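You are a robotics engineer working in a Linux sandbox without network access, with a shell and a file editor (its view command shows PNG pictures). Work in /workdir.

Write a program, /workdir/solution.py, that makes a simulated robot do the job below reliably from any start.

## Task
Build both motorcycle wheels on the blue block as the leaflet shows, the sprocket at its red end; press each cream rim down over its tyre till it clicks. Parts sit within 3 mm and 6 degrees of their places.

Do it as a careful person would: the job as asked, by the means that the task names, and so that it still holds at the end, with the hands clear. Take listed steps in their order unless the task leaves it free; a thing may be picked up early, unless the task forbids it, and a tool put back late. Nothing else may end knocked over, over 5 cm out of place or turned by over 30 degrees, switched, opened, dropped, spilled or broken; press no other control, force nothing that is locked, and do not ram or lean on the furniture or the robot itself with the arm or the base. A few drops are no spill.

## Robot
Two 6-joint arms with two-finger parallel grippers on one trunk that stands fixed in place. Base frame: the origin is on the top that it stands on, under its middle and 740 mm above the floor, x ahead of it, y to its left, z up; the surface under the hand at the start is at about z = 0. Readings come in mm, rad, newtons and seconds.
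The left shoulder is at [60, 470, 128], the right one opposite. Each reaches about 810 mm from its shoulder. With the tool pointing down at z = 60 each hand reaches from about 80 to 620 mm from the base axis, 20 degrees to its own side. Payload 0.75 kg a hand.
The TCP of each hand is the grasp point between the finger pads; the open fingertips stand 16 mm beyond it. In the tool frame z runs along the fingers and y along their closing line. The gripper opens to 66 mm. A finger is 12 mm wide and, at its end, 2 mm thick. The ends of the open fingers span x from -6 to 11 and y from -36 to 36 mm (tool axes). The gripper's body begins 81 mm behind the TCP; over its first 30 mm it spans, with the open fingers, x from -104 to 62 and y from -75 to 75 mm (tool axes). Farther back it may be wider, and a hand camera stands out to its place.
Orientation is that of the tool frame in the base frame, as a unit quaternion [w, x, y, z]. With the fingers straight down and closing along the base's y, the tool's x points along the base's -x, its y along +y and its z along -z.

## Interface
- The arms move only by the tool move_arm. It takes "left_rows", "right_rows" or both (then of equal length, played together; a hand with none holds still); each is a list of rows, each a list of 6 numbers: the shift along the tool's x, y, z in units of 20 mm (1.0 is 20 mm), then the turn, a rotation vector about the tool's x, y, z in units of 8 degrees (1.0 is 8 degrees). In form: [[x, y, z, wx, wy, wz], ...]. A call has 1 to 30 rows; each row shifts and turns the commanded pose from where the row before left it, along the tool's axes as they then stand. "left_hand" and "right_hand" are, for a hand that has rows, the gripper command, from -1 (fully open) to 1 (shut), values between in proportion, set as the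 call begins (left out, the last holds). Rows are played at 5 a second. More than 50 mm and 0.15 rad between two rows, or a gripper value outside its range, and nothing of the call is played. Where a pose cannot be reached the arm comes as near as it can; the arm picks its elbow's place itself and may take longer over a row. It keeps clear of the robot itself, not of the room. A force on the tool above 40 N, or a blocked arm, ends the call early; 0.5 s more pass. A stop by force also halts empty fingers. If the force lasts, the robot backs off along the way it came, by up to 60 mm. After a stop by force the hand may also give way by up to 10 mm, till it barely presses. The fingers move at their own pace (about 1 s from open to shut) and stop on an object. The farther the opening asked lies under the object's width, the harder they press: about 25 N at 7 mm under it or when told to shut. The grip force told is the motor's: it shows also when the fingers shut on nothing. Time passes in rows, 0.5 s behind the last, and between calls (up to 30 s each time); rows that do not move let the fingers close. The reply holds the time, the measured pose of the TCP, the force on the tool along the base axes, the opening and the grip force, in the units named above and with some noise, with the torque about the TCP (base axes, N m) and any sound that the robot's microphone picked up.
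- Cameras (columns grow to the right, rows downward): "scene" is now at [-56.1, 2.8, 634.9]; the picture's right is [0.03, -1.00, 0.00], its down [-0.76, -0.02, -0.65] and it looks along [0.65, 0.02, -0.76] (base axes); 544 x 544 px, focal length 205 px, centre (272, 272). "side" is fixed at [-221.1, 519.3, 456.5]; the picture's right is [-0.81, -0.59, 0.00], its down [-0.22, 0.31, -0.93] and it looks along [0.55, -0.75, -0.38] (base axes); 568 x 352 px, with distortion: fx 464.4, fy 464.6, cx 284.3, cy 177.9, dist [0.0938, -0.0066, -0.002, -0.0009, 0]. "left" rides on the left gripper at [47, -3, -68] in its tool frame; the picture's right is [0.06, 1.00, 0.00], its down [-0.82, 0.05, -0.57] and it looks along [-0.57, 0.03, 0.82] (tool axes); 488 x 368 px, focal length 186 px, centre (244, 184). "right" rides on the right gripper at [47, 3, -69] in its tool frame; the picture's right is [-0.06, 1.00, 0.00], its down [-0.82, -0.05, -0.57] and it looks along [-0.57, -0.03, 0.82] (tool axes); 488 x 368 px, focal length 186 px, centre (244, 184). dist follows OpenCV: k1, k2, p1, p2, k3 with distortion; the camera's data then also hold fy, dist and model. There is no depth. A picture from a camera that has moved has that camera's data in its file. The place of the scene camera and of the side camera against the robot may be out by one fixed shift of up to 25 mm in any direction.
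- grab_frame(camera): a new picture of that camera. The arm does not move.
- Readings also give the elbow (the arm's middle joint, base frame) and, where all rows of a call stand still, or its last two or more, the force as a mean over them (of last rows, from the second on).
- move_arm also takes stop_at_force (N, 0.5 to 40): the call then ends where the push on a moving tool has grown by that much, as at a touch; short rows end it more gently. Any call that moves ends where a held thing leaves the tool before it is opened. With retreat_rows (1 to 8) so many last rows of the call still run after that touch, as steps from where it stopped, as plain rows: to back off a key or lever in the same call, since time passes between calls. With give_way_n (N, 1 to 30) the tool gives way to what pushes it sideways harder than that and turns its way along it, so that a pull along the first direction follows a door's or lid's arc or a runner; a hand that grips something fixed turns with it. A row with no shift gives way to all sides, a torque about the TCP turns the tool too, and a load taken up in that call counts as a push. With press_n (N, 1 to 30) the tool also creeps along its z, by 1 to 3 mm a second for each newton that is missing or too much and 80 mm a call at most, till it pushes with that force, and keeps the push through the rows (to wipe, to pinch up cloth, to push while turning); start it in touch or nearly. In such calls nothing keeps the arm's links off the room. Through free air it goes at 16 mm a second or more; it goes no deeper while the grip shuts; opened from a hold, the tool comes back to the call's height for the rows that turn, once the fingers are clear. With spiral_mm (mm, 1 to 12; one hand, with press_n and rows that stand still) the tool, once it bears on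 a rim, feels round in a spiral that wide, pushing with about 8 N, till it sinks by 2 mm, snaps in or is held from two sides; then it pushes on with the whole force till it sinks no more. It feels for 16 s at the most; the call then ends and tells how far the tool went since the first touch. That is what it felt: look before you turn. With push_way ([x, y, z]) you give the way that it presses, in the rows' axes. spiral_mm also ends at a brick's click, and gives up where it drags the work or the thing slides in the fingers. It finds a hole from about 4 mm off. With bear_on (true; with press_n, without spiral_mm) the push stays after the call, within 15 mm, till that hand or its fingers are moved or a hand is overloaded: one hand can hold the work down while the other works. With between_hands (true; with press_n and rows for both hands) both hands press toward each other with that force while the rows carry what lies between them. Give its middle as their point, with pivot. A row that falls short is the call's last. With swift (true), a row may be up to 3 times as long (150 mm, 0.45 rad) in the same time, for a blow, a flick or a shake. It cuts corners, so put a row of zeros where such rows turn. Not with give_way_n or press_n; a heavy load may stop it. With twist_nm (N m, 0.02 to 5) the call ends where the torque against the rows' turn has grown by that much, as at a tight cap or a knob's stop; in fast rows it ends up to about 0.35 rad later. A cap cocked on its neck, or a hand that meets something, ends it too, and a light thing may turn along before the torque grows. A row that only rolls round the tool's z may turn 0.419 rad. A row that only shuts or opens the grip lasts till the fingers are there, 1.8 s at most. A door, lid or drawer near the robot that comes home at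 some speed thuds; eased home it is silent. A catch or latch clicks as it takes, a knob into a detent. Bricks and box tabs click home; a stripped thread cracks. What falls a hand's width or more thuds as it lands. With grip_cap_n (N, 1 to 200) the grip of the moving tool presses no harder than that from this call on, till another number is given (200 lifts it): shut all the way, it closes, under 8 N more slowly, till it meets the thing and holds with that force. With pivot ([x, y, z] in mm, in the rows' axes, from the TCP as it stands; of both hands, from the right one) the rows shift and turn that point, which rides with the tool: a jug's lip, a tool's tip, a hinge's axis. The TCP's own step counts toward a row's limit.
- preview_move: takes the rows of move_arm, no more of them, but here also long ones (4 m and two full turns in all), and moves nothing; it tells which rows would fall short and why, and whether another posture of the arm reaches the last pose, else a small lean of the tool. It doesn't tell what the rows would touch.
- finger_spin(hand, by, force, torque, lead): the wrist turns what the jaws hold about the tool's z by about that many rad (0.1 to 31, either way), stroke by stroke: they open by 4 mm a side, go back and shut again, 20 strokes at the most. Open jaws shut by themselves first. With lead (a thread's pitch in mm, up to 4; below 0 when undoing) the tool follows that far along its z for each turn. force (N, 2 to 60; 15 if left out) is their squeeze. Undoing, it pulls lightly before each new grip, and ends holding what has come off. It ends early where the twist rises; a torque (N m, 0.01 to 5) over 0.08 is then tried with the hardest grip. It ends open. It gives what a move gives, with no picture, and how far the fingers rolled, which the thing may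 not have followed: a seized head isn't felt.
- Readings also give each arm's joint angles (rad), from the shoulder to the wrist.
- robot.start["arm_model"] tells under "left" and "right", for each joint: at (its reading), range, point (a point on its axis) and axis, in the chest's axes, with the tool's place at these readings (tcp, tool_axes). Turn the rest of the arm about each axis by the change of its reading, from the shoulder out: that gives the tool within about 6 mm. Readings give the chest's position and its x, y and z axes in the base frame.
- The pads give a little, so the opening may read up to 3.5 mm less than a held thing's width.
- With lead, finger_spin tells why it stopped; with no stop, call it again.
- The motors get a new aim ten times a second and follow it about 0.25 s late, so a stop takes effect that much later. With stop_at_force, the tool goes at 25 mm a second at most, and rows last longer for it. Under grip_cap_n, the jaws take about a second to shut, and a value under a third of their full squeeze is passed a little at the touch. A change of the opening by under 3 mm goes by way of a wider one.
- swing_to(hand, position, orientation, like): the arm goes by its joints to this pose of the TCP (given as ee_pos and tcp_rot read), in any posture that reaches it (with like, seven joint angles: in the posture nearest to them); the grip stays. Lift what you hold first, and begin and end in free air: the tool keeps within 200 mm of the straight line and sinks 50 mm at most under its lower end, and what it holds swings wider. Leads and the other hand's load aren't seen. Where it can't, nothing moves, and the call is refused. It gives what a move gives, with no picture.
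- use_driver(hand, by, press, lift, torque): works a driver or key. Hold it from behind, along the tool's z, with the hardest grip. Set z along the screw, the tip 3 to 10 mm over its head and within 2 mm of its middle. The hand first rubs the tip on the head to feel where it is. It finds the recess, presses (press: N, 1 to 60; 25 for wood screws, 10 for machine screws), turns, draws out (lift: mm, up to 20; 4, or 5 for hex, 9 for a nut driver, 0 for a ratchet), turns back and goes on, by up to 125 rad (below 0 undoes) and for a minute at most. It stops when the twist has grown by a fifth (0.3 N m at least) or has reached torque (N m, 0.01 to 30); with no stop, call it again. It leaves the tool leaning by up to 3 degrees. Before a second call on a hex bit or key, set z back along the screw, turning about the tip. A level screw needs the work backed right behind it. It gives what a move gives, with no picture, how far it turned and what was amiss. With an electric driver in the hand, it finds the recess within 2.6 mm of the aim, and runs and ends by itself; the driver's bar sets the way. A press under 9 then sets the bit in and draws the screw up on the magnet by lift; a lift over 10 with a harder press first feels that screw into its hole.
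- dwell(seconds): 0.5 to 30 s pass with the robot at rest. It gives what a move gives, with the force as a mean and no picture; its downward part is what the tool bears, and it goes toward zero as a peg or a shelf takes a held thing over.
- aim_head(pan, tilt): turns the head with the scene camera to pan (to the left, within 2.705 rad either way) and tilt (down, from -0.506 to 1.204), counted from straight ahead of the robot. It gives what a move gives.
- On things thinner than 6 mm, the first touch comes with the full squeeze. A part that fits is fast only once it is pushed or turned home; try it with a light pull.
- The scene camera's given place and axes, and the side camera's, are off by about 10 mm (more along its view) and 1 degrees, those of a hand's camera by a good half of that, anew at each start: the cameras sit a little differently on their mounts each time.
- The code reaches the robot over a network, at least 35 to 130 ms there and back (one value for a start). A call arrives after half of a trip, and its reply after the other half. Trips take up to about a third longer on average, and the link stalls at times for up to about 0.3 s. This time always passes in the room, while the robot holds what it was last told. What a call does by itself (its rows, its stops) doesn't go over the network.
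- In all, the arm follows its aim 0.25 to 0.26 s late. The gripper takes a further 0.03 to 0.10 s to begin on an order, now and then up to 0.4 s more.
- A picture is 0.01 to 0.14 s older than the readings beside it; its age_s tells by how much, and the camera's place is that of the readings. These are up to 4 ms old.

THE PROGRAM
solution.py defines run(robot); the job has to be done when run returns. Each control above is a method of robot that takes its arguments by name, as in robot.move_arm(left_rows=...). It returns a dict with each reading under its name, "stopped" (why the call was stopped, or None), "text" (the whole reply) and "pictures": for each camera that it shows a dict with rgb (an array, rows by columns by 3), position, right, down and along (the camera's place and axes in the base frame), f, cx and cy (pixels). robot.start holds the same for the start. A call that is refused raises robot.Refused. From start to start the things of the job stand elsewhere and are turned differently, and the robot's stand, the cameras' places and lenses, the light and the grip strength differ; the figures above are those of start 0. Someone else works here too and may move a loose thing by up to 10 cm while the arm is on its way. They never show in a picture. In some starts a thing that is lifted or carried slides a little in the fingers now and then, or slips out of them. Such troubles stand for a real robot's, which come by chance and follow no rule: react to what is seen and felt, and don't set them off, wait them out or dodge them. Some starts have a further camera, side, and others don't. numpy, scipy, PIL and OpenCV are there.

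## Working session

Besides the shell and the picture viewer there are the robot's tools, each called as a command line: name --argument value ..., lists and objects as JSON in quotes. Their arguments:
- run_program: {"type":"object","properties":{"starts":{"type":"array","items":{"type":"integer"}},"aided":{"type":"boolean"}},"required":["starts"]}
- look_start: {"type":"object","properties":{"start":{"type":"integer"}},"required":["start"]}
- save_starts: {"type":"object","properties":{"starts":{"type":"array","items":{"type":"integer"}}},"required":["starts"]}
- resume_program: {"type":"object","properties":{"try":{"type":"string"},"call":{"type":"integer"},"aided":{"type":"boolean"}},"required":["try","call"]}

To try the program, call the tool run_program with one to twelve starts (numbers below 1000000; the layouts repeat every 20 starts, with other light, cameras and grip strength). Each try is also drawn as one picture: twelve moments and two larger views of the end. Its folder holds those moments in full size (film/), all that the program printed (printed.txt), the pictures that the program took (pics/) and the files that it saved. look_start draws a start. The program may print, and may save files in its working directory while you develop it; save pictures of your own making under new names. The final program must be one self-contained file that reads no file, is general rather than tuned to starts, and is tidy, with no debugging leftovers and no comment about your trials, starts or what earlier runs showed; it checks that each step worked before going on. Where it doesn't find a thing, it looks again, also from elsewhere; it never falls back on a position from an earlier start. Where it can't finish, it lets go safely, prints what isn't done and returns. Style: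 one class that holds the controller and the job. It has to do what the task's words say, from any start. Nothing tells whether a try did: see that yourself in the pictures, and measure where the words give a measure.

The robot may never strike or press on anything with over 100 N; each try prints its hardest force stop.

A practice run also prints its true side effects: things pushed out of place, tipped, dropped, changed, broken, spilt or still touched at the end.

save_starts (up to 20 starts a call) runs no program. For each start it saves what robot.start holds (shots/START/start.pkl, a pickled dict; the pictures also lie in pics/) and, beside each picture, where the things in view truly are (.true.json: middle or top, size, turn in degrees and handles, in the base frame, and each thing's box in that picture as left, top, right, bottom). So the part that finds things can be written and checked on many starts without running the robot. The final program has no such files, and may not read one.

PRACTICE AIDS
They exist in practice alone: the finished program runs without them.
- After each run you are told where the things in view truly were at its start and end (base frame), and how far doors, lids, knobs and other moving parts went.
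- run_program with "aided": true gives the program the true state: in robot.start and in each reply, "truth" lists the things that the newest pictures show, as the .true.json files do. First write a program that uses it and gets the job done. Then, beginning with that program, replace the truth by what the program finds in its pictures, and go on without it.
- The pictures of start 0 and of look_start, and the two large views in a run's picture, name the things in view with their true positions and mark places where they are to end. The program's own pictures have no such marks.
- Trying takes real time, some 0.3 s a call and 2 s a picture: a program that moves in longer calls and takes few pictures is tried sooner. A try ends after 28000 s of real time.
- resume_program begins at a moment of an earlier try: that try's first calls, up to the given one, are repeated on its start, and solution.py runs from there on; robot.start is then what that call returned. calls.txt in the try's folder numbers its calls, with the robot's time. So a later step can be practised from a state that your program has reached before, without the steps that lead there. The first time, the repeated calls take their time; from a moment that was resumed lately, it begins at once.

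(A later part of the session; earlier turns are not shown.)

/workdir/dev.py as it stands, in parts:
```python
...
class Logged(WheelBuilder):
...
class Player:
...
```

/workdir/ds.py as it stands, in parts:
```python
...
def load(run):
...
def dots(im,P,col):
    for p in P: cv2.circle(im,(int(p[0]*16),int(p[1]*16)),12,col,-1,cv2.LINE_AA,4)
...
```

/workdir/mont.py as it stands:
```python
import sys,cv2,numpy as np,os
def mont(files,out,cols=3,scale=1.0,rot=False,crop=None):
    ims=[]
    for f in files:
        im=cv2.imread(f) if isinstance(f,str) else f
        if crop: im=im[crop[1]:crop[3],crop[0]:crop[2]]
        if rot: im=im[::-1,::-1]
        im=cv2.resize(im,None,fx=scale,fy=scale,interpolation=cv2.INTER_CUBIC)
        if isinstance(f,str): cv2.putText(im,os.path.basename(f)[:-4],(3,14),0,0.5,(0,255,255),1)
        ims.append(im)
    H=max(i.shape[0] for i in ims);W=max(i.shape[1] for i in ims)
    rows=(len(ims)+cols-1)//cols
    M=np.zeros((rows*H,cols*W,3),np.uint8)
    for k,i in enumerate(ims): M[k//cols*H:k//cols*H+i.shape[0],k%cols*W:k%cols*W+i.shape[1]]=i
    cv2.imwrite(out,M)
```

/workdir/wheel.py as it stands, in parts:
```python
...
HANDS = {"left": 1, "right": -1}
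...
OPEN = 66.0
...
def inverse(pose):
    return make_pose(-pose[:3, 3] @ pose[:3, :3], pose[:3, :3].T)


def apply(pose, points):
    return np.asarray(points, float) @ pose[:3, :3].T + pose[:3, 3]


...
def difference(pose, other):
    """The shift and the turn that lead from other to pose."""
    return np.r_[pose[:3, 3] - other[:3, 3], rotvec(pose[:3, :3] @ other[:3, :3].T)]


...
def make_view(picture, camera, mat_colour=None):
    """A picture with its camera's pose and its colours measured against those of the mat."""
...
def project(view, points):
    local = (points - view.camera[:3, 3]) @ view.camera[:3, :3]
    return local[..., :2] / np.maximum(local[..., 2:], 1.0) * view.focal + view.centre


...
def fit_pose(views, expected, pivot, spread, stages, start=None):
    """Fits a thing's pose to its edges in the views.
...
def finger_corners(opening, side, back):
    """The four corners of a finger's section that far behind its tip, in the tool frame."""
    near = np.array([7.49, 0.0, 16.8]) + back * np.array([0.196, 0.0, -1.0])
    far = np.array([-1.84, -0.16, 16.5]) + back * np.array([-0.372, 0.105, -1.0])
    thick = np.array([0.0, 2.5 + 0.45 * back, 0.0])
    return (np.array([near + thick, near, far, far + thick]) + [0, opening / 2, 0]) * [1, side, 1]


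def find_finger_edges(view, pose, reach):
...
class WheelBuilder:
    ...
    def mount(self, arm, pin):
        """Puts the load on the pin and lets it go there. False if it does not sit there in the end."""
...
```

```bash
cd /workdir && cat src/p5_job.py
```

```text
    # ------------------------------------------------------------------ what lies where

    def pin(self, name, height=0.0):
        return apply(self.block, [0, PINS[name], height])

    def seat(self, pin, kind):
        return make_pose(self.pin(pin, SEATS[kind]))

    def tall_things(self):
        """The leaflet, the camera's pole and the arms' own bases."""
        base = inverse(self.board_pose())
        return [solid(make_pose([150, 0, 0], rot([0, -1.1, 0])), 0, (400, 400)),
                solid(base @ make_pose([25, 0, 0], rot([0, -0.17, 0])), 700, radius=42)] + [
                solid(base @ make_pose(arm.chain.points[0] * [1, 1, 0]), 200, radius=66) for arm in self.arms.values()]

    def fixtures(self):
        """What stands on the mat and the table, but for the loose parts."""
        things = [solid(make_pose([x, y, 0]), HOLDER_Z, RAIL_HALF) for x, y in RAILS]
        for x, y, radius in PEGS:
            things += [solid(make_pose([x, y, 0]), HOLDER_Z, radius=radius), solid(make_pose([x, y, 0]), STUD_Z, radius=2.5)]
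        return things + [solid(self.block, BLOCK_Z, np.add(BLOCK_HALF, 0.7))] + self.tall_things()

    def obstacles(self, ignored=None):
        """All solids but for one part, or one pin with its stack."""
        things = [solid(np.eye(4), 0, (2000, 2000)), solid(np.eye(4), MAT_Z, BOARD_HALF)] + self.fixtures()
        for pin, stack in self.stacks.items():
            if pin != ignored:
                things.append(solid(make_pose(self.pin(pin)), PIN_Z, radius=2.5))
                things += [solid(self.seat(pin, kind), SHAPES[kind].height, radius=SHAPES[kind].radius) for kind in stack]
        return things + [part_solid(part) for part in self.parts if part is not ignored]

    def pins_for(self, kind):
        """The pins that still lack a part of this kind."""
        return [pin for pin, stack in self.stacks.items() if kind in WHEELS[pin] and kind not in stack]

    def is_seated(self, view, kind, pin):
        """Whether the view shows the part level and centred in its place on the pin."""
        seat = self.seat(pin, kind)
        pose, score = near_fit(view, kind, seat, [2, 2, 0.3, 0.1, 0.1, 0.1])
        return (np.linalg.norm(pose[:3, 3] - seat[:3, 3]) < 2 and tilt_of(pose) * SHAPES[kind].radius < 130
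                and score > 0.6 and has_colour(view, pose, kind))

    def is_loose(self, view, found):
        """Whether something that was found is a part that is still wanted, and no piece of a stack."""
        for pin, stack in self.stacks.items():
            if any(aside(view, found.pose, middle(self.seat(pin, kind))) < 18 for kind in stack):
                lowest = SEATS[found.kind] + 6 if found.kind in stack else max(SEATS[stack[-1]], SEATS[found.kind] - 2)
                if found.pose[2, 3] < lowest or nearness(view, found.pose) > 230:
                    return False
        return bool(self.pins_for(found.kind))

    def note_parts(self, view):
        """Brings the list of loose parts up to date with a view."""
        def outdone(part, found):
            views = with_view(part, view)
            return is_gone(part, view) or joint_fit(views, found.kind, found.pose)[1] > joint_fit(views, part.kind, part.pose)[1]

        confirmed = []
        for found in find_parts(view):
            if not self.is_loose(view, found):
                continue
            known = [part for part in self.parts if aside(view, found.pose, middle(part.pose)) < 20]
            same = [part for part in known if part.kind == found.kind]
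            if same:
                refine(same[0], view, found.pose)
                confirmed.append(same[0])
            elif all(outdone(part, found) for part in known):
                self.parts = [part for part in self.parts if part not in known] + [found]
                confirmed.append(found)
        self.parts = [part for part in self.parts if part in confirmed or self.pins_for(part.kind) and not is_gone(part, view)]

    # ------------------------------------------------------------------ planning

    def best_pose(self, arm, options, openings, solids):
        """Of the options (each with a cost and a pose of the tool), the best that has room and is in reach."""
        for option in options:
            option.cost += 0.25 * self.posture_for(arm, self.board_pose() @ option.pose)[5] ** 2
        best = None
        for option in sorted(options, key=lambda option: option.cost):
            if best and option.cost >= best.cost:
                break
            angles = self.angles_for(arm, shifted(option.pose, UP * max(0, TRAVEL_Z + 3 - apply(option.pose, TIP)[2])))
            spare = 0 if angles is None or angles[2] < 0.4 else min(room(option.pose, opening, solids) for opening in openings)
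            if spare > 0 and self.angles_for(arm, option.pose) is not None:
                option.cost += 0.5 * max(0, 3 - spare) ** 2 + np.interp(angles[2], (0.4, 0.6, 1), (8, 1, 0))
                best = option if best is None or option.cost < best.cost else best
        return best

    def headings(self, arm, steady):
        """Headings for the tool, each with a cost for turning away from the present one."""
        now = np.arctan2(*-self.tool_pose(arm)[1::-1, 0])
        return [(steady * abs(turn), now + turn) for turn in np.radians(np.arange(-180, 180, 10))]

    def plan_grasp(self, arm, part, steady=0.0):
        """The best grip on a loose part; grips like those that have failed on it count as worse."""
        width, opening, height = GRIPS[part.kind]
        upright, solids = turn_onto(UP, part.pose[:3, 2]), self.obstacles(part)
        sunk = max(0, ground_at(part.pose[:3, 3]) - part.pose[2, 3]) if tilt_of(part.pose) < 4 else 0
        for thing in solids:
            thing.top -= sunk
        for leans, price in (((0,), 0), ((0.2, -0.2), 2), ((0.4, -0.4), 4)):
            options = []
            for cost, heading in self.headings(arm, steady):
                for lean in leans:
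                    rotation = upright @ pointing_down(heading) @ rot([0, lean, 0])
                    tried = sum(2 + 3 * (rotation[:, 1] @ failed[:3, 1]) ** 4 for failed in part.failures)
                    for higher in (0, 1.5) if part.kind != "rim" else (0,):
                        up = height + higher + 3 * abs(lean)
                        options.append(Record(cost=price + cost + tried + higher, height=up,
                                              pose=tool_at(apply(part.pose, UP * up), rotation)))
            grasp = self.best_pose(arm, options, (width, opening), solids)
            if grasp:
                return grasp
        return None

    def plan_setting(self, arm, kind, held, place, solids, steady=0.3):
        """The best pose of the tool that has the held part level with its underside at the place."""
        options = [Record(cost=cost, place=place, pose=carrying(pointing_down(heading), held, place))
                   for cost, heading in self.headings(arm, steady)]
        return self.best_pose(arm, options, GRIPS[kind][:2], solids)

    def plan_rest(self, arm, takers):
        """A free, flat place to put the load down where these hands can all take it."""
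        radius, things = SHAPES[arm.load].radius, self.fixtures() + [part_solid(part) for part in self.parts]
        shoulders = apply(inverse(self.board_pose()), [other.chain.points[0] for other in (arm, *takers)])
        places = []
        for place in plane_points(np.arange(-230, 111, 10.0), np.arange(-200, 201, 10.0), 0).reshape(-1, 3):
            place[2], beyond = ground_at(place), (np.abs(place[:2]) - BOARD_HALF).max()
            free = gaps(place + UP * 2 + circle(16) * (radius + 6), things).min()
            if free > 0.5 and gaps(place + UP * 2, things) > radius - 2 and not 4 - radius < beyond < radius + 8:
                reach = np.linalg.norm((shoulders - place)[:, :2], axis=1).max()
                places.append((max(reach, 520) - 3 * min(free, 6) + 10 * (beyond > 0), place))
        for _, place in sorted(places, key=lambda option: option[0])[:40]:
            plan = self.plan_setting(arm, arm.load, arm.held, place, self.obstacles())
            if plan and all(self.plan_grasp(other, make_part(arm.load, make_pose(place), 1, None)) for other in takers):
                return plan
        return None

    def plan_mounting(self, arm, kind, held, pin, steady):
        """The tool's pose with the part on the pin, or None. A pin that is far is left to the nearer hand."""
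        place = apply(self.board_pose(), self.pin(pin))
        distances = {hand: np.linalg.norm((place - other.chain.points[0])[:2]) for hand, other in self.arms.items()}
        if distances[arm.name] > max(540, min(distances.values()) + 3):
            return None
        return self.plan_setting(arm, kind, held, self.pin(pin, SEATS[kind]), self.obstacles(pin), steady)

    def plan_job(self, kind):
        """The cheapest choice of part, hand and pin, or None if there is none."""
        best = None
        for part in self.parts:
            for arm in self.arms.values():
                grasp = self.plan_grasp(arm, part) if part.kind == kind else None
                for pin in self.pins_for(kind) if grasp else ():
                    setting = self.plan_mounting(arm, kind, inverse(grasp.pose) @ part.pose, pin, 0)
                    cost = grasp.cost + (setting.cost if setting else 10) + 5 * (1 - part.score) + 0.5 * arm.parked
                    if best is None or cost < best.cost:
                        best = Record(cost=cost, arm=arm, part=part, pin=pin, grasp=grasp)
        return best

    def search(self, kind):
        """Looks about, ever more widely, until it has a plan for a part of this kind."""
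        doubtful = [middle(part.pose) for part in self.parts if part.kind == kind]
        doubtful += [self.pin(pin) for pin, stack in self.stacks.items() if stack]
        for places in (None, SURVEY, WIDE_SURVEY):
            for arm in sorted(self.arms.values(), key=lambda arm: arm.parked):
                nearby = [(x, y * arm.side) for x, y, _ in doubtful if y * arm.side > 0]
                for pose in self.survey_poses(arm, places or nearby, 175 if places else 110):
                    self.take_over(arm)
                    if self.go_over(arm, pose):
                        self.note_parts(self.look(arm))
                        plan = self.plan_job(kind)
                        if plan:
                            return plan
        return None

    # ------------------------------------------------------------------ picking up

    def drawn_back(self, pose, distance):
        """The pose drawn back along the fingers by that far, and farther if they need it to open."""
        solids = self.obstacles()
        while distance < 90 and room(pose @ make_pose(-UP * distance), OPEN, solids) < 0:
            distance += 3
        return pose @ make_pose(-UP * distance)

    def sight_part(self, arm, part):
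        """Measures a part anew from near. False if it is not where it was."""
        view = self.look(arm)
        pose, score = near_fit(view, part.kind, part.pose, [2, 2, 2, 0.05, 0.05, 0.05])
        if score < 0.7:
            pose, score = max((pose, score), best_fit([view], part.kind, middle(part.pose)), key=lambda fit: fit[1])
        if score < 0.5 or aside(view, pose, middle(part.pose)) > 8:
            return False
        refine(part, view, pose)
        return True

    def approach(self, arm, part, grasp):
        """Brings the open fingers just over a part, looking on the way. Gives the grip, or None."""
        for _ in range(3):
            hover = self.drawn_back(grasp.pose, 45)
            if not (self.go_over(arm, hover) and self.travel(arm, hover)):
                return None
            self.note_parts(self.look(arm))
            grasp = self.plan_grasp(arm, part, 1.0) if part in self.parts else None
            if grasp is None:
                return None
            if np.abs(self.miss(arm, self.drawn_back(grasp.pose, 45)) / np.repeat([15, 0.4], 3)).max() < 1:
                near = self.drawn_back(grasp.pose, SHAPES[part.kind].height - grasp.height + 9)
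                return self.plan_grasp(arm, part, 6.0) if self.travel(arm, near, 15) and self.sight_part(arm, part) else None
        return None

    def pick(self, arm, part, grasp):
        """Takes a loose part into the hand and lifts it."""
        self.take_over(arm)
        grasp = self.approach(arm, part, grasp)
        if grasp is None:
            return False
        self.set_opening(arm, GRIPS[part.kind][1], 3)
        above = SHAPES[part.kind].height - grasp.height + 5
        if not self.settle(arm, grasp.pose @ make_pose(-UP * above), 0.7):
            return False
        if not (all(self.nudge(arm, grasp.pose @ make_pose(-UP * above * share)) for share in (0.6, 0.3))
                and self.sight_part(arm, part)
                and self.settle(arm, tool_at(apply(part.pose, UP * grasp.height), grasp.pose[:3, :3]), 0.8, height=0.7)):
            return False
        self.set_opening(arm, 0, 7)
        part.views = []
        if not -4 < self.width(arm) - GRIPS[part.kind][0] < 4:
            return False
        view = self.look(arm, True)
        pose = near_fit(view, part.kind, part.pose, [1.5, 1.5, 0.2, 0.02, 0.02, 0.02])[0]
        arm.load, arm.held = part.kind, inverse(view.tool) @ pose
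        self.parts.remove(part)
        return self.travel(arm, shifted(self.tool_pose(arm), UP * 12), 3) and self.rise(arm) and self.holds(arm)

    def holds(self, arm):
        return arm.load is not None and -5 < self.width(arm) - GRIPS[arm.load][0] < 4

    def check_load(self, arm):
        """Measures how the part lies in the fingers. Gives the view, or None if it is not as it should be."""
        if not self.holds(arm):
            return None
        view = self.look(arm)
        expected = view.tool @ arm.held
        pose, score = near_fit(view, arm.load, expected, [1.5, 1.5, 0.3, 0.03, 0.03, 0.03])
        for turn in (0, -0.25, 0.25) if score < 0.85 else ():
            start = view.tool @ make_pose(TIP, rot([0, turn, 0])) @ make_pose(-TIP) @ arm.held
            slid = fit_part([view], arm.load, expected, [3, 3, 3, 0.15, 0.15, 0.15], start=start)
            if score_of([view], slid, arm.load) > score + 0.08:
                pose, score = slid, score_of([view], slid, arm.load)
        if score < 0.45:
            return None
        arm.held = inverse(view.tool) @ pose
        return view

    # ------------------------------------------------------------------ putting down

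    def load_height(self, arm):
        return (self.tool_pose(arm) @ arm.held)[2, 3]

    def let_go(self, arm):
        """Opens the fingers, draws them off the part and looks back at it."""
        self.set_opening(arm, GRIPS[arm.load][1] if arm.load else min(OPEN, self.width(arm) + 11))
        arm.load = None
        self.travel(arm, self.tool_pose(arm) @ make_pose(-UP * 14), 3)
        self.rise(arm, max(self.tip(arm)[2] + 16, 70))
        self.set_opening(arm, OPEN, 4)
        return self.look(arm)

    def put_down(self, arm):
        """Sets the load on a free place, to be gripped anew by either hand if that can be."""
        plan = self.plan_rest(arm, self.arms.values()) or self.plan_rest(arm, ())
        if not (plan and self.go_over(arm, plan.pose)):
            return False
        self.check_load(arm)
        pose = carrying(plan.pose[:3, :3], arm.held, plan.place)
        if not (self.holds(arm) and self.travel(arm, shifted(pose, UP * 7), 10)):
            return False
        self.lower(arm, shifted(pose, -UP), arm.held[:3, 3], 2.0)
        self.note_parts(self.let_go(arm))
        return True

    def bring_over(self, arm, pin):
        """Carries the load to just over the pin. Gives the tool's rotation there, or None."""
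        block_seen = False
        for attempt in range(4):
            plan = self.plan_mounting(arm, arm.load, arm.held, pin, 3 if attempt else 0.3)
            if plan is None:
                return None
            pose = shifted(plan.pose, UP * (PIN_Z + 8 - SEATS[arm.load]))
            if block_seen and np.abs(self.miss(arm, pose)[[0, 1, 3, 4]] / [8, 8, 0.15, 0.15]).max() < 1:
                return plan.pose[:3, :3] if self.travel(arm, pose, 10) else None
            view = self.check_load(arm) if self.go_over(arm, pose) else None
            block_seen = view and (block_seen or view.shows_block or self.find_block(arm))
            if not block_seen:
                return None
        return None

    def find_block(self, arm):
        """Looks for the block from higher up."""
        return any(self.go_over(arm, pose) and self.look(arm).shows_block
                   for pose in self.survey_poses(arm, ((90, 20), (110, 100), (20, 60))))

    def thread(self, arm, rotation, pin, entry):
        """Centres the load over the pin and lowers it until it is guided. False if it won't go on."""
        def at(height):
            return carrying(rotation, arm.held, self.pin(pin, height) + offset)

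        for offset in (np.zeros(3), np.zeros(3), *(circle(6)[[0, 3, 1, 4, 2, 5]] * 1.5) @ rotation.T * [1, 1, 0]):
            if not (self.settle(arm, at(entry + 2.5), 0.7, arm.held[:3, 3]) and self.check_load(arm)
                    and self.settle(arm, at(entry + 2), 0.45, arm.held[:3, 3])):
                return False
            if self.lower(arm, at(entry - 4), arm.held[:3, 3], 4.0) < 1.5:
                return self.holds(arm)
            self.block_doubt += np.diag([0.5, 0.5, 0.005]) ** 2
            if not (self.holds(arm) and self.travel(arm, shifted(self.tool_pose(arm), UP * 6), 3)):
                return False
        return False

    def push_home(self, arm, height):
        """Slides the load down to its seat. False if it sticks."""
        if self.load_height(arm) > height + 6:
            self.travel(arm, shifted(self.tool_pose(arm), UP * (height + 3.5 - self.load_height(arm))), 3)
        seat = shifted(self.tool_pose(arm), UP * (height - self.load_height(arm)))
        self.block_doubt += np.diag([0.3, 0.3, 0.003]) ** 2
        return any(self.holds(arm) and self.lower(arm, shifted(seat, -UP), arm.held[:3, 3], force) < 2.8 for force in (3, 8))

    def press(self, arm, point, clicks):
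        """Bears down ever harder on the rim under the fingers until it has clicked."""
        pose = self.tool_pose(arm)
        for force in (4, 7, 10, 14, 18, 22, 26):
            if self.clicks > clicks or not self.nudge(arm, pose, point, force):
                break
        self.nudge(arm, self.tool_pose(arm), point, 0)
        return self.clicks > clicks

    def mount(self, arm, pin):
        """Puts the load on the pin and lets it go there. False if it does not sit there in the end."""
        kind, clicks = arm.load, self.clicks
        entry = SEATS["core"] + SHAPES["core"].height if kind == "tyre" else PIN_Z
        rotation = self.bring_over(arm, pin)
        home = rotation is not None and self.thread(arm, rotation, pin, entry) and self.push_home(arm, SEATS[kind])
        if home and kind == "rim":
            self.press(arm, arm.held[:3, 3], clicks)
        if self.holds(arm) and not home and self.clicks == clicks:
            return False
        if not self.is_seated(self.let_go(arm), kind, pin):
            view = self.look_at_pin(arm, pin)
            if not (view and self.is_seated(view, kind, pin)):
                return False
        self.stacks[pin].append(kind)
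        if kind == "rim" and self.clicks > clicks:
            self.clicked.add(pin)
        return True

    def over_pin(self, arm, pin, height, opening):
        """The best pose that has the empty fingers over the pin at that height, or None."""
        options = [Record(cost=cost, pose=tool_at(self.pin(pin, height), pointing_down(heading)))
                   for cost, heading in self.headings(arm, 0.3)]
        plan = self.best_pose(arm, options, (opening,), self.obstacles(pin))
        return plan and plan.pose

    def look_at_pin(self, arm, pin):
        pose = self.over_pin(arm, pin, TRAVEL_Z, OPEN)
        return self.look(arm) if pose is not None and self.go_over(arm, pose) else None

    def click_rim(self, pin):
        """Presses with shut fingers on the hub of a rim that lies on its wheel but has not clicked."""
        top = SEATS["rim"] + SHAPES["rim"].height
        for arm in sorted(self.arms.values(), key=lambda arm: arm.parked) * 2:
            if pin in self.clicked or self.over_pin(arm, pin, top, 0) is None:
                continue
            self.take_over(arm)
            self.look_at_pin(arm, pin)
            self.set_opening(arm, 0)
            pose, clicks = self.over_pin(arm, pin, top, 0), self.clicks
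            if self.travel(arm, shifted(pose, UP * 8), 10) and self.settle(arm, shifted(pose, UP * 5), 0.8):
                self.lower(arm, shifted(pose, -UP * 2), TIP, 4.0)
                if self.press(arm, TIP, clicks):
                    self.clicked.add(pin)
            self.rise(arm)
            self.set_opening(arm, OPEN)

    # ------------------------------------------------------------------ the job

    def get_ready(self):
        """Finds the board, calibrates both arms on it and notes the parts."""
        for arm in self.arms.values():
            self.park(arm)
        if not self.find_board():
            return False
        for arm in self.arms.values():
            self.take_over(arm)
            views = self.first_survey(arm)
            if sum(view.tracked for view in views) < 2:
                return False
            for view in views:
                self.note_parts(view)
        return True

    def recover(self, arm):
        """Empties the hand after a setback, and looks at what lies around it."""
        for _ in range(3):
            if self.holds(arm) and self.rise(arm) and self.put_down(arm):
                return
        if self.holds(arm):
            self.lower(arm, shifted(self.tool_pose(arm), -UP * self.load_height(arm)), arm.held[:3, 3], 2.0)
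        if self.width(arm) < OPEN - 2 or self.tip(arm)[2] < 65:
            self.note_parts(self.let_go(arm))
        if self.rise(arm, 150):
            self.note_parts(self.look(arm))

    def do_step(self, kind):
        """Does one step of the leaflet."""
        for _ in range(ATTEMPTS):
            plan = self.plan_job(kind) or self.search(kind)
            if plan is None:
                return False
            if not self.pick(plan.arm, plan.part, plan.grasp):
                plan.part.failures.append(plan.grasp.pose)
                self.recover(plan.arm)
            elif not self.mount(plan.arm, plan.pin):
                self.recover(plan.arm)
            elif kind == "rim" and plan.pin not in self.clicked:
                self.click_rim(plan.pin)
            if not self.pins_for(kind):
                return True
        return False

    def build(self):
        """Does the job, clears the hands away and tells what is left undone."""
        if any(self.get_ready() for _ in range(3)):
            for kind in SEATS:
                if not self.do_step(kind):
                    break
        else:
            print("The board was not found.")
        for arm in self.arms.values():
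            self.park(arm)
        undone = [f"the {kind} is not on the {pin} pin" for kind in SEATS for pin in self.pins_for(kind)]
        undone += [f"the {pin} rim has not clicked" for pin in PINS if pin not in self.clicked]
        print("Not done: " + "; ".join(undone) + "." if undone else "Both wheels are built and have clicked.")


def run(robot):
    WheelBuilder(robot).build()
```

```bash
cd /workdir && cat dev.py ov.py tr.sh show.py ed.py t9.py build.py; ls runs | tail -20
```

```text
import sys,pickle,time,traceback; sys.path.insert(0,'/workdir')
import numpy as np
from wheel import *
np.set_printoptions(suppress=True,linewidth=200,precision=2)
KIND={'brake drum':'drum','chain sprocket':'sprocket','grey wheel core':'core','treaded tyre':'tyre','cream wheel rim':'rim'}
TRACE=['pick','mount','put_down','thread','lower','settle','check_load','sight_part','let_go','plan_job','bring_over','press','is_seated','recover','search','find_block','click_rim','push_home']
class Logged(WheelBuilder):
    def __init__(s,robot):
        s.views=[]; s.plays=[]; s.tag=''; s.lines=[]; s.depth=0; super().__init__(robot)
    def say(s,*a): s.lines.append('%6.1f c%-4d v%-3d '%(s.reading['t'],s.robot._n,len(s.views))+'  '*s.depth+' '.join(str(round(x,2)) if isinstance(x,float) else str(x) for x in a))
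    def place_view(s,arm,picture,angles,loaded=False):
        before=s.tool_pose(arm,angles)
        v=super().place_view(arm,picture,angles,loaded)
        v.n=len(s.views); v.innov=difference(v.tool,before)
        f=sys._getframe(2).f_code.co_name
        s.views.append(dict(tag=f,hand=arm.name,pic=picture,camera=v.camera,tool=v.tool,tracked=v.tracked,width=s.width(arm),mat_colour=v.mat_colour,innov=v.innov,truth=s.reading.get('truth'),board=s.state[:3].copy(),t=s.reading['t'],block=s.block,load=arm.load,held=arm.held,call=s.robot._n))
        if not v.tracked or np.linalg.norm(v.innov[:3])>3: s.say('view',f,'tracked',v.tracked,v.innov[:3])
        return v
    def play(s,arm,path,rest=1,touching=False,**o):
        a0,c0,t0=arm.angles,arm.command,s.reading['t']
        r=super().play(arm,path,rest,touching,**o)
        R=s.reading
        s.plays.append(dict(hand=arm.name,a0=a0,c0=c0,a1=arm.angles,c1=arm.command,sent=path[-1] if len(path) else c0,n=len(path),rest=rest,t0=t0,t1=R['t'],by=sys._getframe(1).f_code.co_name,tip=s.tip(arm),force=R[arm.name+'_ft_force'],w=s.width(arm),o=o,stopped=R['stopped'],tag=s.tag,call=s.robot._n,touching=touching))
        extra={k:v for k,v in R.items() if not k.startswith(('left','right','chest','head')) and k not in('t','text','pictures','truth','stopped','real')}
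        if R['stopped'] or extra: s.say('!!',R['stopped'],extra)
        return r
    def save(s):
        open('trace.txt','w').write('\n'.join(s.lines)+'\n')
        pickle.dump(dict(views=s.views,plays=s.plays,truth=s.robot.start.get('truth')),open('log.pkl','wb'))
def traced(name):
    f=getattr(WheelBuilder,name)
    def g(s,*a,**k):
        n=s.robot._n; big=name in('pick','mount','put_down','press','recover','search','click_rim')
        if big: s.say(name,getattr(a[0],'name',a[0]) if a else '',*[x.kind+str(middle(x.pose))+' tilt %.0f'%tilt_of(x.pose) if hasattr(x,'kind') else x for x in a[1:] if isinstance(x,str) or hasattr(x,'kind')]); s.depth+=1
        r=f(s,*a,**k)
        if big: s.depth-=1; s.say('->',name,bool(r))
        elif name in('settle','lower'):
            pt=a[2] if name=='lower' else a[3] if len(a)>3 else TIP
            s.say(name,'n=%d'%(s.robot._n-n),r,'miss',s.miss(a[0],a[1],pt)[:3],'z',apply(s.tool_pose(a[0]),pt)[2])
        elif name=='check_load': h=a[0].held; s.say(name,r and 'sc %.2f blk %d'%(score_of([r],r.tool@h,a[0].load),r.shows_block),'held',h[:3,3]-TIP,np.degrees(h[:2,2]),'w',s.width(a[0]),'block',s.block[:2,3]-BLOCK_AT,round(s.block[1,0]*44,2))
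        elif name=='sight_part': p=a[1]; s.say(name,r,p.pose[:3,3],'tilt',tilt_of(p.pose),len(p.views))
        elif name=='plan_job': s.say(name,r and (r.arm.name,r.part.kind,r.pin,float(round(r.cost,1))),' '.join('%s(%d,%d,%d)'%(p.kind[:2],*middle(p.pose).round()) for p in s.parts))
        elif name=='is_seated':
            seat=s.seat(a[2],a[1]); p=near_fit(a[0],a[1],seat,[2,2,0.3,0.1,0.1,0.1])[0]; s.say(name,r,p[:3,3]-seat[:3,3],tilt_of(p),score_of([a[0]],p,a[1]))
        elif name in('find_block','thread','push_home'): s.say(name,r)
        return r
    setattr(Logged,name,g)
for n in TRACE:
    if hasattr(WheelBuilder,n): traced(n)
class Recorder:
    def __init__(s,robot): s.r=robot; s.start=robot.start; s.Refused=robot.Refused; s.calls=[]; s._n=0
    def __getattr__(s,name):
        def f(**k):
            t=time.monotonic()
            try: r=getattr(s.r,name)(**k); r['real']=time.monotonic()-t
            except s.Refused as e:
                s.calls.append((name,k,('refused',str(e)))); raise
            s.calls.append((name,k,r)); s._n+=1; return r
        return f
class End(BaseException): pass
class Player:
    class Refused(Exception): pass
    def __init__(s,run,upto=10**9,strict=True):
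        s.start,s.calls=pickle.load(open(run+'/calls.pkl','rb')); s._n=0; s.i=0; s.upto=upto; s.strict=strict
    def __getattr__(s,name):
        def f(**k):
            if s.i>=len(s.calls) or s._n>=s.upto: raise End('end')
            n,k0,r=s.calls[s.i]
            if n!=name or (s.strict and (set(k)!=set(k0) or any(len(k[a])!=len(k0[a]) for a in k if a.endswith('rows')))): raise End('diverged at %d %s %s'%(s._n,n,name))
            s.i+=1
            if isinstance(r,tuple): raise s.Refused(r[1])
            s._n+=1; return r
        return f
def replay(run,upto=10**9,strict=True,quiet=False):
    b=Logged(Player(run,upto,strict))
    try: b.build()
    except End as e:
        if not quiet: print(e)
    return b
def run(robot):
    rec=Recorder(robot); b=Logged(rec)
    try: b.build()
    finally:
        b.save(); pickle.dump((rec.start,rec.calls),open('calls.pkl','wb'))
from ds import *
def views_of(run):
    L=pickle.load(open(run+'/log.pkl','rb')); V=[]
    for n,d in enumerate(L['views']):
        v=make_view(d['pic'],d['camera'],d['mat_colour']); mask_fingers(v,d['tool'],d['width']); v.tracked=d['tracked']; v.n=n; v.d=d; v.tool=d['tool']; V.append(v)
    return V
def overlay(v,pose,kind,half=None,out=300,label='',edges=True):
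    im,f=crop(v,middle(pose),half or SHAPES[kind].radius*1.5,out)
    if edges:
        for e in part_edges(v,pose,kind): dots(im,f(e.pixels),(0,0,255))
        m=edge_finder(kind)(v,pose,1.5); dots(im,f(m[:,5:7]),(0,255,255))
    cv2.putText(im,f'{v.n} {label} {score_of([v],pose,kind):.2f}',(3,14),0,0.5,(0,255,255),1)
    return im
#!/bin/bash
# compact trace: only the notable lines
for d in "$@"; do echo "== $d"; grep -E "pick |mount |!!|is_seated|False|None|recover|search|put_down|click_rim|find_block" $d/trace.txt | grep -v "\-> recover" | cut -c1-150; done
import sys,pickle,cv2,numpy as np
from mont import mont
L=pickle.load(open(sys.argv[1]+'/log.pkl','rb'))
idx=[int(a) for a in sys.argv[2:]] or range(len(L['views']))
ims=[]
for i in idx:
    v=L['views'][i]; im=v['pic']['rgb'][...,::-1].copy(); cv2.putText(im,f"{i} {v['tag'] if isinstance(v['tag'],str) else v['tag'][0]}",(3,14),0,0.5,(0,255,255),1); ims.append(im)
mont(ims,'v/a.png',cols=3)
def sub(f,a,b,all=False):
    f='/workdir/'+(f if '.' in f else {'1':'src/p1_head.py','2':'src/p2_geom.py','3':'src/p3_parts.py','3b':'src/p3b_room.py','4':'src/p4_ctrl.py','5':'src/p5_job.py'}[f])
    s=open(f).read(); assert a in s,(f,a); assert all or s.count(a)==1,(f,a,s.count(a)); open(f,'w').write(s.replace(a,b))
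def between(f,a,b,new):
    f='/workdir/'+(f if '.' in f else {'1':'src/p1_head.py','2':'src/p2_geom.py','3':'src/p3_parts.py','3b':'src/p3b_room.py','4':'src/p4_ctrl.py','5':'src/p5_job.py'}[f])
    s=open(f).read(); i=s.index(a); j=s.index(b,i+1) if b else len(s); open(f,'w').write(s[:i]+new+s[j:])
# re-run tracking (place_view) over the recorded calls with the current code
from ov import *
import dev,sys
def retrack(run):
    st,calls=pickle.load(open(run+'/calls.pkl','rb')); L=pickle.load(open(run+'/log.pkl','rb'))
    b=dev.replay(run,upto=22,quiet=True); out=[]
    for d in L['views'][6:]:
        arm=b.arms[d['hand']]
        b.reading=[c[2] for c in calls[:d['call']] if c[0]=='move_arm'][-1]; b.read_angles(arm)
        v=b.place_view(arm,d['pic'],arm.angles,d['tag']=='pick'); v.d=d; v.block=b.block; out.append(v)
    return b,out
if __name__=='__main__':
  for run in sys.argv[1:]:
    b,V=retrack(run); inn=np.array([v.innov for v in V])
    print(run,'untracked',[v.n for v in V if not v.tracked],'big',[(v.n,v.d['tag'],v.innov[:3].round(1).tolist()) for v in V if np.linalg.norm(v.innov[:3])>2.2],'rms',np.sqrt((inn**2).mean(0))*[1,1,1,1000,1000,1000],'noblock',[v.n for v in V if v.d['tag']=='check_load' and not v.shows_block])
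    print('block',np.abs(np.array([v.block[:2,3] for v in V])-[30,0]).max(0))
import glob
open('/workdir/wheel.py','w').write(''.join(open(f).read() for f in sorted(glob.glob('/workdir/src/p*.py'))).rstrip()+'\n')
011_start1
012_start2
013_start2
014_start5
015_start5
016_start3
017_start0
018_start0
019_start1
019_start2
019_start3
019_start4
020_start10
020_start11
020_start12
020_start5
020_start6
020_start7
020_start8
020_start9
```

```bash
cd /workdir && cat runs/020_start9/trace.txt | head -40; ls runs/020_start9 runs/020_start9/pics | head -40; ./tr.sh runs/020_start10 | tail -40
```

```text
runs/020_start9:
calls.pkl
calls.txt
film
film.png
log.pkl
pics
printed.txt
solution.py
trace.txt

runs/020_start9/pics:
000_left.json
000_left.png
000_right.json
000_right.png
000_scene.json
000_scene.png
000_side.json
000_side.png
009_scene.json
009_scene.png
013_left.json
013_left.png
015_left.json
015_left.png
018_left.json
018_left.png
020_scene.json
020_scene.png
024_left.json
024_left.png
026_left.json
026_left.png
029_left.json
029_left.png
031_scene.json
031_scene.png
035_left.json
035_left.png
 653.3 c453  v76    find_block True
 676.9 c475  v78    !! None {'heard': 'snap'}
 685.6 c481  v79    is_seated True [-0.1   0.46 -0.03] 0.22 0.99
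 685.6 c481  v79  -> mount True
 685.6 c481  v79  pick left rim[-126.24 -165.16   17.13] tilt 0
 715.7 c504  v83  -> pick True
 715.7 c504  v83  mount left rear
 724.2 c509  v85    find_block True
 726.7 c510  v85    !! stopped in row 8 (left hand): the held thing left the tool; the commanded pose is now the measured one {'stopped in row 8 (left
 734.0 c515  v86    is_seated False [ 0.06 -0.16  0.02] 3.73 0.72
 736.4 c517  v87    is_seated False [-0.22 -0.16  0.11] 4.43 0.66
 736.4 c517  v87  -> mount False
 736.4 c517  v87  recover left
 738.6 c519  v88  plan_job None 
 738.6 c519  v88  search rim
 742.1 c521  v89    plan_job None 
 752.4 c524  v90    plan_job None 
 755.5 c526  v91    plan_job None 
 758.6 c528  v92    plan_job None 
 762.9 c530  v93    plan_job None 
 772.0 c533  v94    plan_job None 
 775.4 c535  v95    plan_job None 
 779.8 c537  v96    plan_job None 
 782.7 c539  v97    plan_job None 
 785.8 c541  v98    plan_job None 
 789.0 c543  v99    plan_job None 
 792.3 c545  v100   plan_job None 
 795.6 c547  v101   plan_job None 
 798.4 c549  v102   plan_job None 
 801.9 c551  v103   plan_job None 
 806.1 c553  v104   plan_job None 
 816.2 c556  v105   plan_job None 
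 818.5 c558  v106   plan_job None 
 821.6 c560  v107   plan_job None 
 824.7 c562  v108   plan_job None 
 827.5 c564  v109   plan_job None 
 830.4 c566  v110   plan_job None 
 833.5 c568  v111   plan_job None 
 837.6 c570  v112   plan_job None 
 837.6 c570  v112 -> search False
```

```bash
cd /workdir && python3 -c "
import cv2
from mont import mont
ims=[cv2.imread('runs/020_start9/pics/%s.png'%n) for n in ['009_scene','013_left','015_left','018_left','000_left','000_right']]
ims=[cv2.resize(i,(488,368)) if i.shape[0]!=368 else i for i in ims]
mont(ims,'v/a.png',cols=3)"
```

```text
(no output)
```

View /workdir/v/a.png

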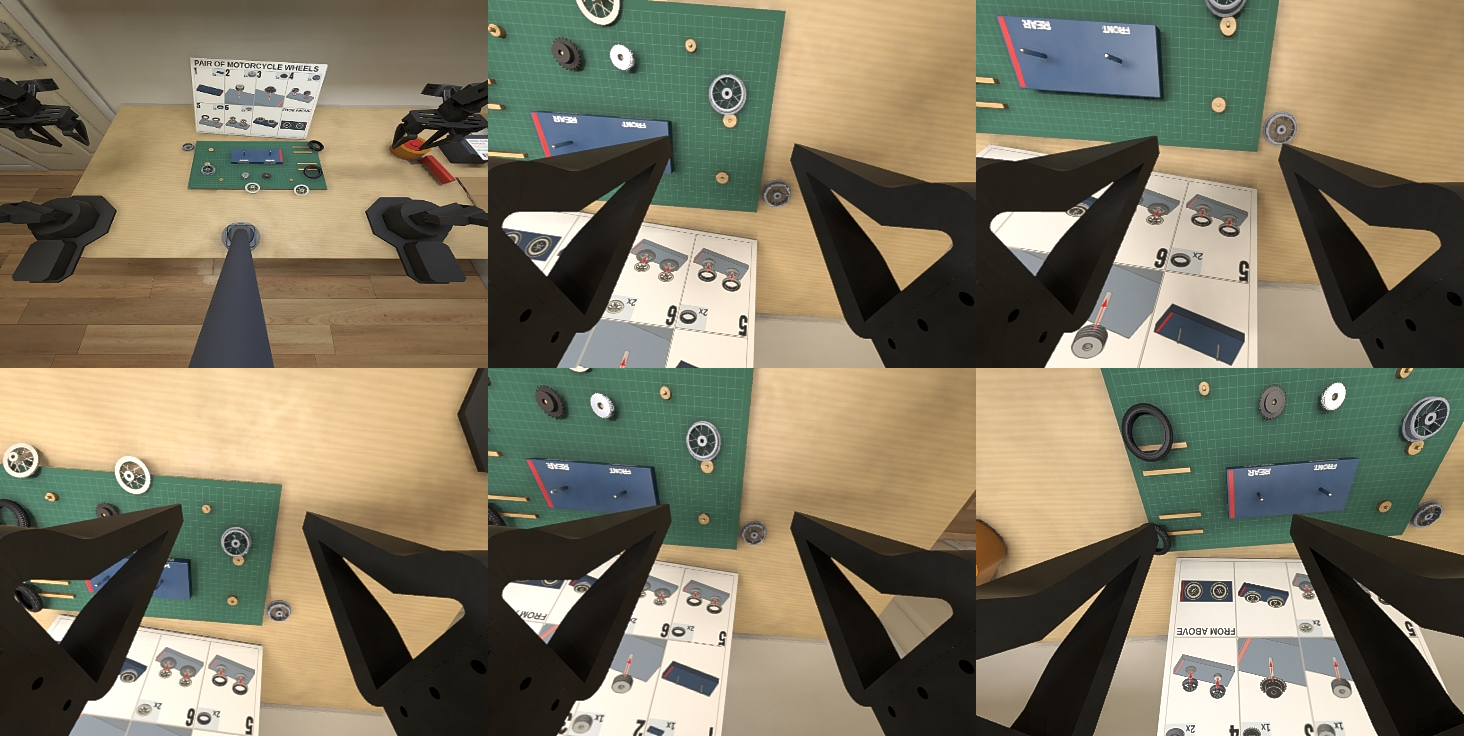

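```bash
cd /workdir && cat > t13.py <<'EOF'
from ov import *
import dev,sys,glob
import wheel
def calib(run,hand,show=False):
    st,calls=pickle.load(open(run+'/calls.pkl','rb'))
    b=dev.Logged(dev.Player(run))
    pics=[c[2]['pictures'][hand] for c in calls if c[0]=='grab_frame' and c[1]['camera']==hand][:3]
    if not pics: return
    arm=b.arms[hand]
    brightest = dict(pics[0], rgb=np.max([p["rgb"] for p in pics], axis=0))
    v=make_view(brightest, arm.mount)
    fit = fit_pose([v], np.eye(4), arm.mount[:3, 3], [5] * 3 + [0.006] * 3,[(find_finger_edges, reach) for reach in (30, 20, 10, 5, 3, 2, 2)])
    print(run,hand,(np.abs(fit.errors)<0.7).sum(),len(fit.errors),difference(inverse(fit.pose)@arm.mount,arm.mount)*[1,1,1,57,57,57], pics[0]['f'])
    if show:
        im=cv2.resize(brightest['rgb'][...,::-1].copy(),None,fx=3,fy=3)
        for pose,col in ((np.eye(4),(255,0,0)),(fit.pose,(0,0,255))):
          for side in (1,-1):
            for back in np.linspace(0,25,14):
                dots(im,project(v,apply(pose,finger_corners(OPEN,side,back)))*3,col)
        dots(im,find_finger_edges(v,fit.pose,2)[:,5:7]*3,(0,255,255))
        cv2.imwrite('v/a.png',im)
if __name__=='__main__':
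    for run in sorted(glob.glob('runs/019*')+glob.glob('runs/020*')):
        for hand in HANDS: calib(run,hand,run=='runs/020_start9')
EOF
python3 t13.py
```

```text
runs/019_start1 left 66 66 [ 6.37 -0.27 -0.19  0.37  0.33 -0.5 ] 185.9
runs/019_start1 right 62 62 [ 0.65  6.89  8.17  0.23  0.12 -0.2 ] 185.9
runs/019_start2 left 57 57 [-1.93  3.76  4.83  0.03  0.23  0.06] 185.9
runs/019_start2 right 66 66 [ 6.16  1.77 -3.   -0.17  0.12 -0.08] 185.9
runs/019_start3 left 66 66 [ 0.47  1.01 -7.9   0.36 -0.03 -0.85] 185.9
runs/019_start3 right 66 66 [ 1.94  3.38 -0.87  0.48 -0.21 -0.68] 185.9
runs/019_start4 left 61 61 [-2.37 -2.06 -0.67  0.06 -0.09 -0.33] 185.9
runs/019_start4 right 66 66 [ 3.2  -4.45  4.99  0.03  0.13  0.2 ] 185.9
runs/020_start10 left 66 66 [-3.03  0.66 10.55 -0.24  0.09  0.08] 185.9
runs/020_start10 right 66 66 [10.39  0.38 -5.45 -0.16  0.03  0.23] 185.9
runs/020_start11 left 66 66 [ 1.06  1.34  0.36 -0.46 -0.03  0.24] 185.9
runs/020_start11 right 66 66 [ 2.    5.48 -8.92 -0.03  0.19  0.06] 185.9
runs/020_start12 left 52 53 [-1.8  -4.82 -5.62 -0.48  0.09  0.39] 185.9
runs/020_start12 right 66 66 [ 2.88  2.24 -1.71  0.13  0.43 -0.3 ] 185.9
runs/020_start5 left 66 66 [ 1.87  2.62  3.29  0.05  0.13 -0.28] 185.9
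runs/020_start5 right 65 65 [-1.04  1.02  4.04  0.18 -0.26  0.  ] 185.9
runs/020_start6 left 66 66 [ 1.96  6.56 -2.67 -0.16  0.33 -0.22] 185.9
runs/020_start6 right 51 52 [-7.9   2.02 -0.83 -0.14  0.02  0.12] 185.9
runs/020_start7 left 66 66 [ 2.38  3.61 -3.51 -0.25 -0.23  0.02] 185.9
runs/020_start7 right 66 66 [ 6.12 -0.91 -9.83 -0.06 -0.04  0.26] 185.9
runs/020_start8 left 60 60 [-2.05  1.07  1.09 -0.14  0.13 -0.16] 185.9
runs/020_start8 right 65 66 [-2.39 -1.27  2.51  0.05 -0.07  0.18] 185.9
runs/020_start9 left 33 47 [-0.62  0.43 -1.72 -0.05 -0.09  0.06] 185.9
```

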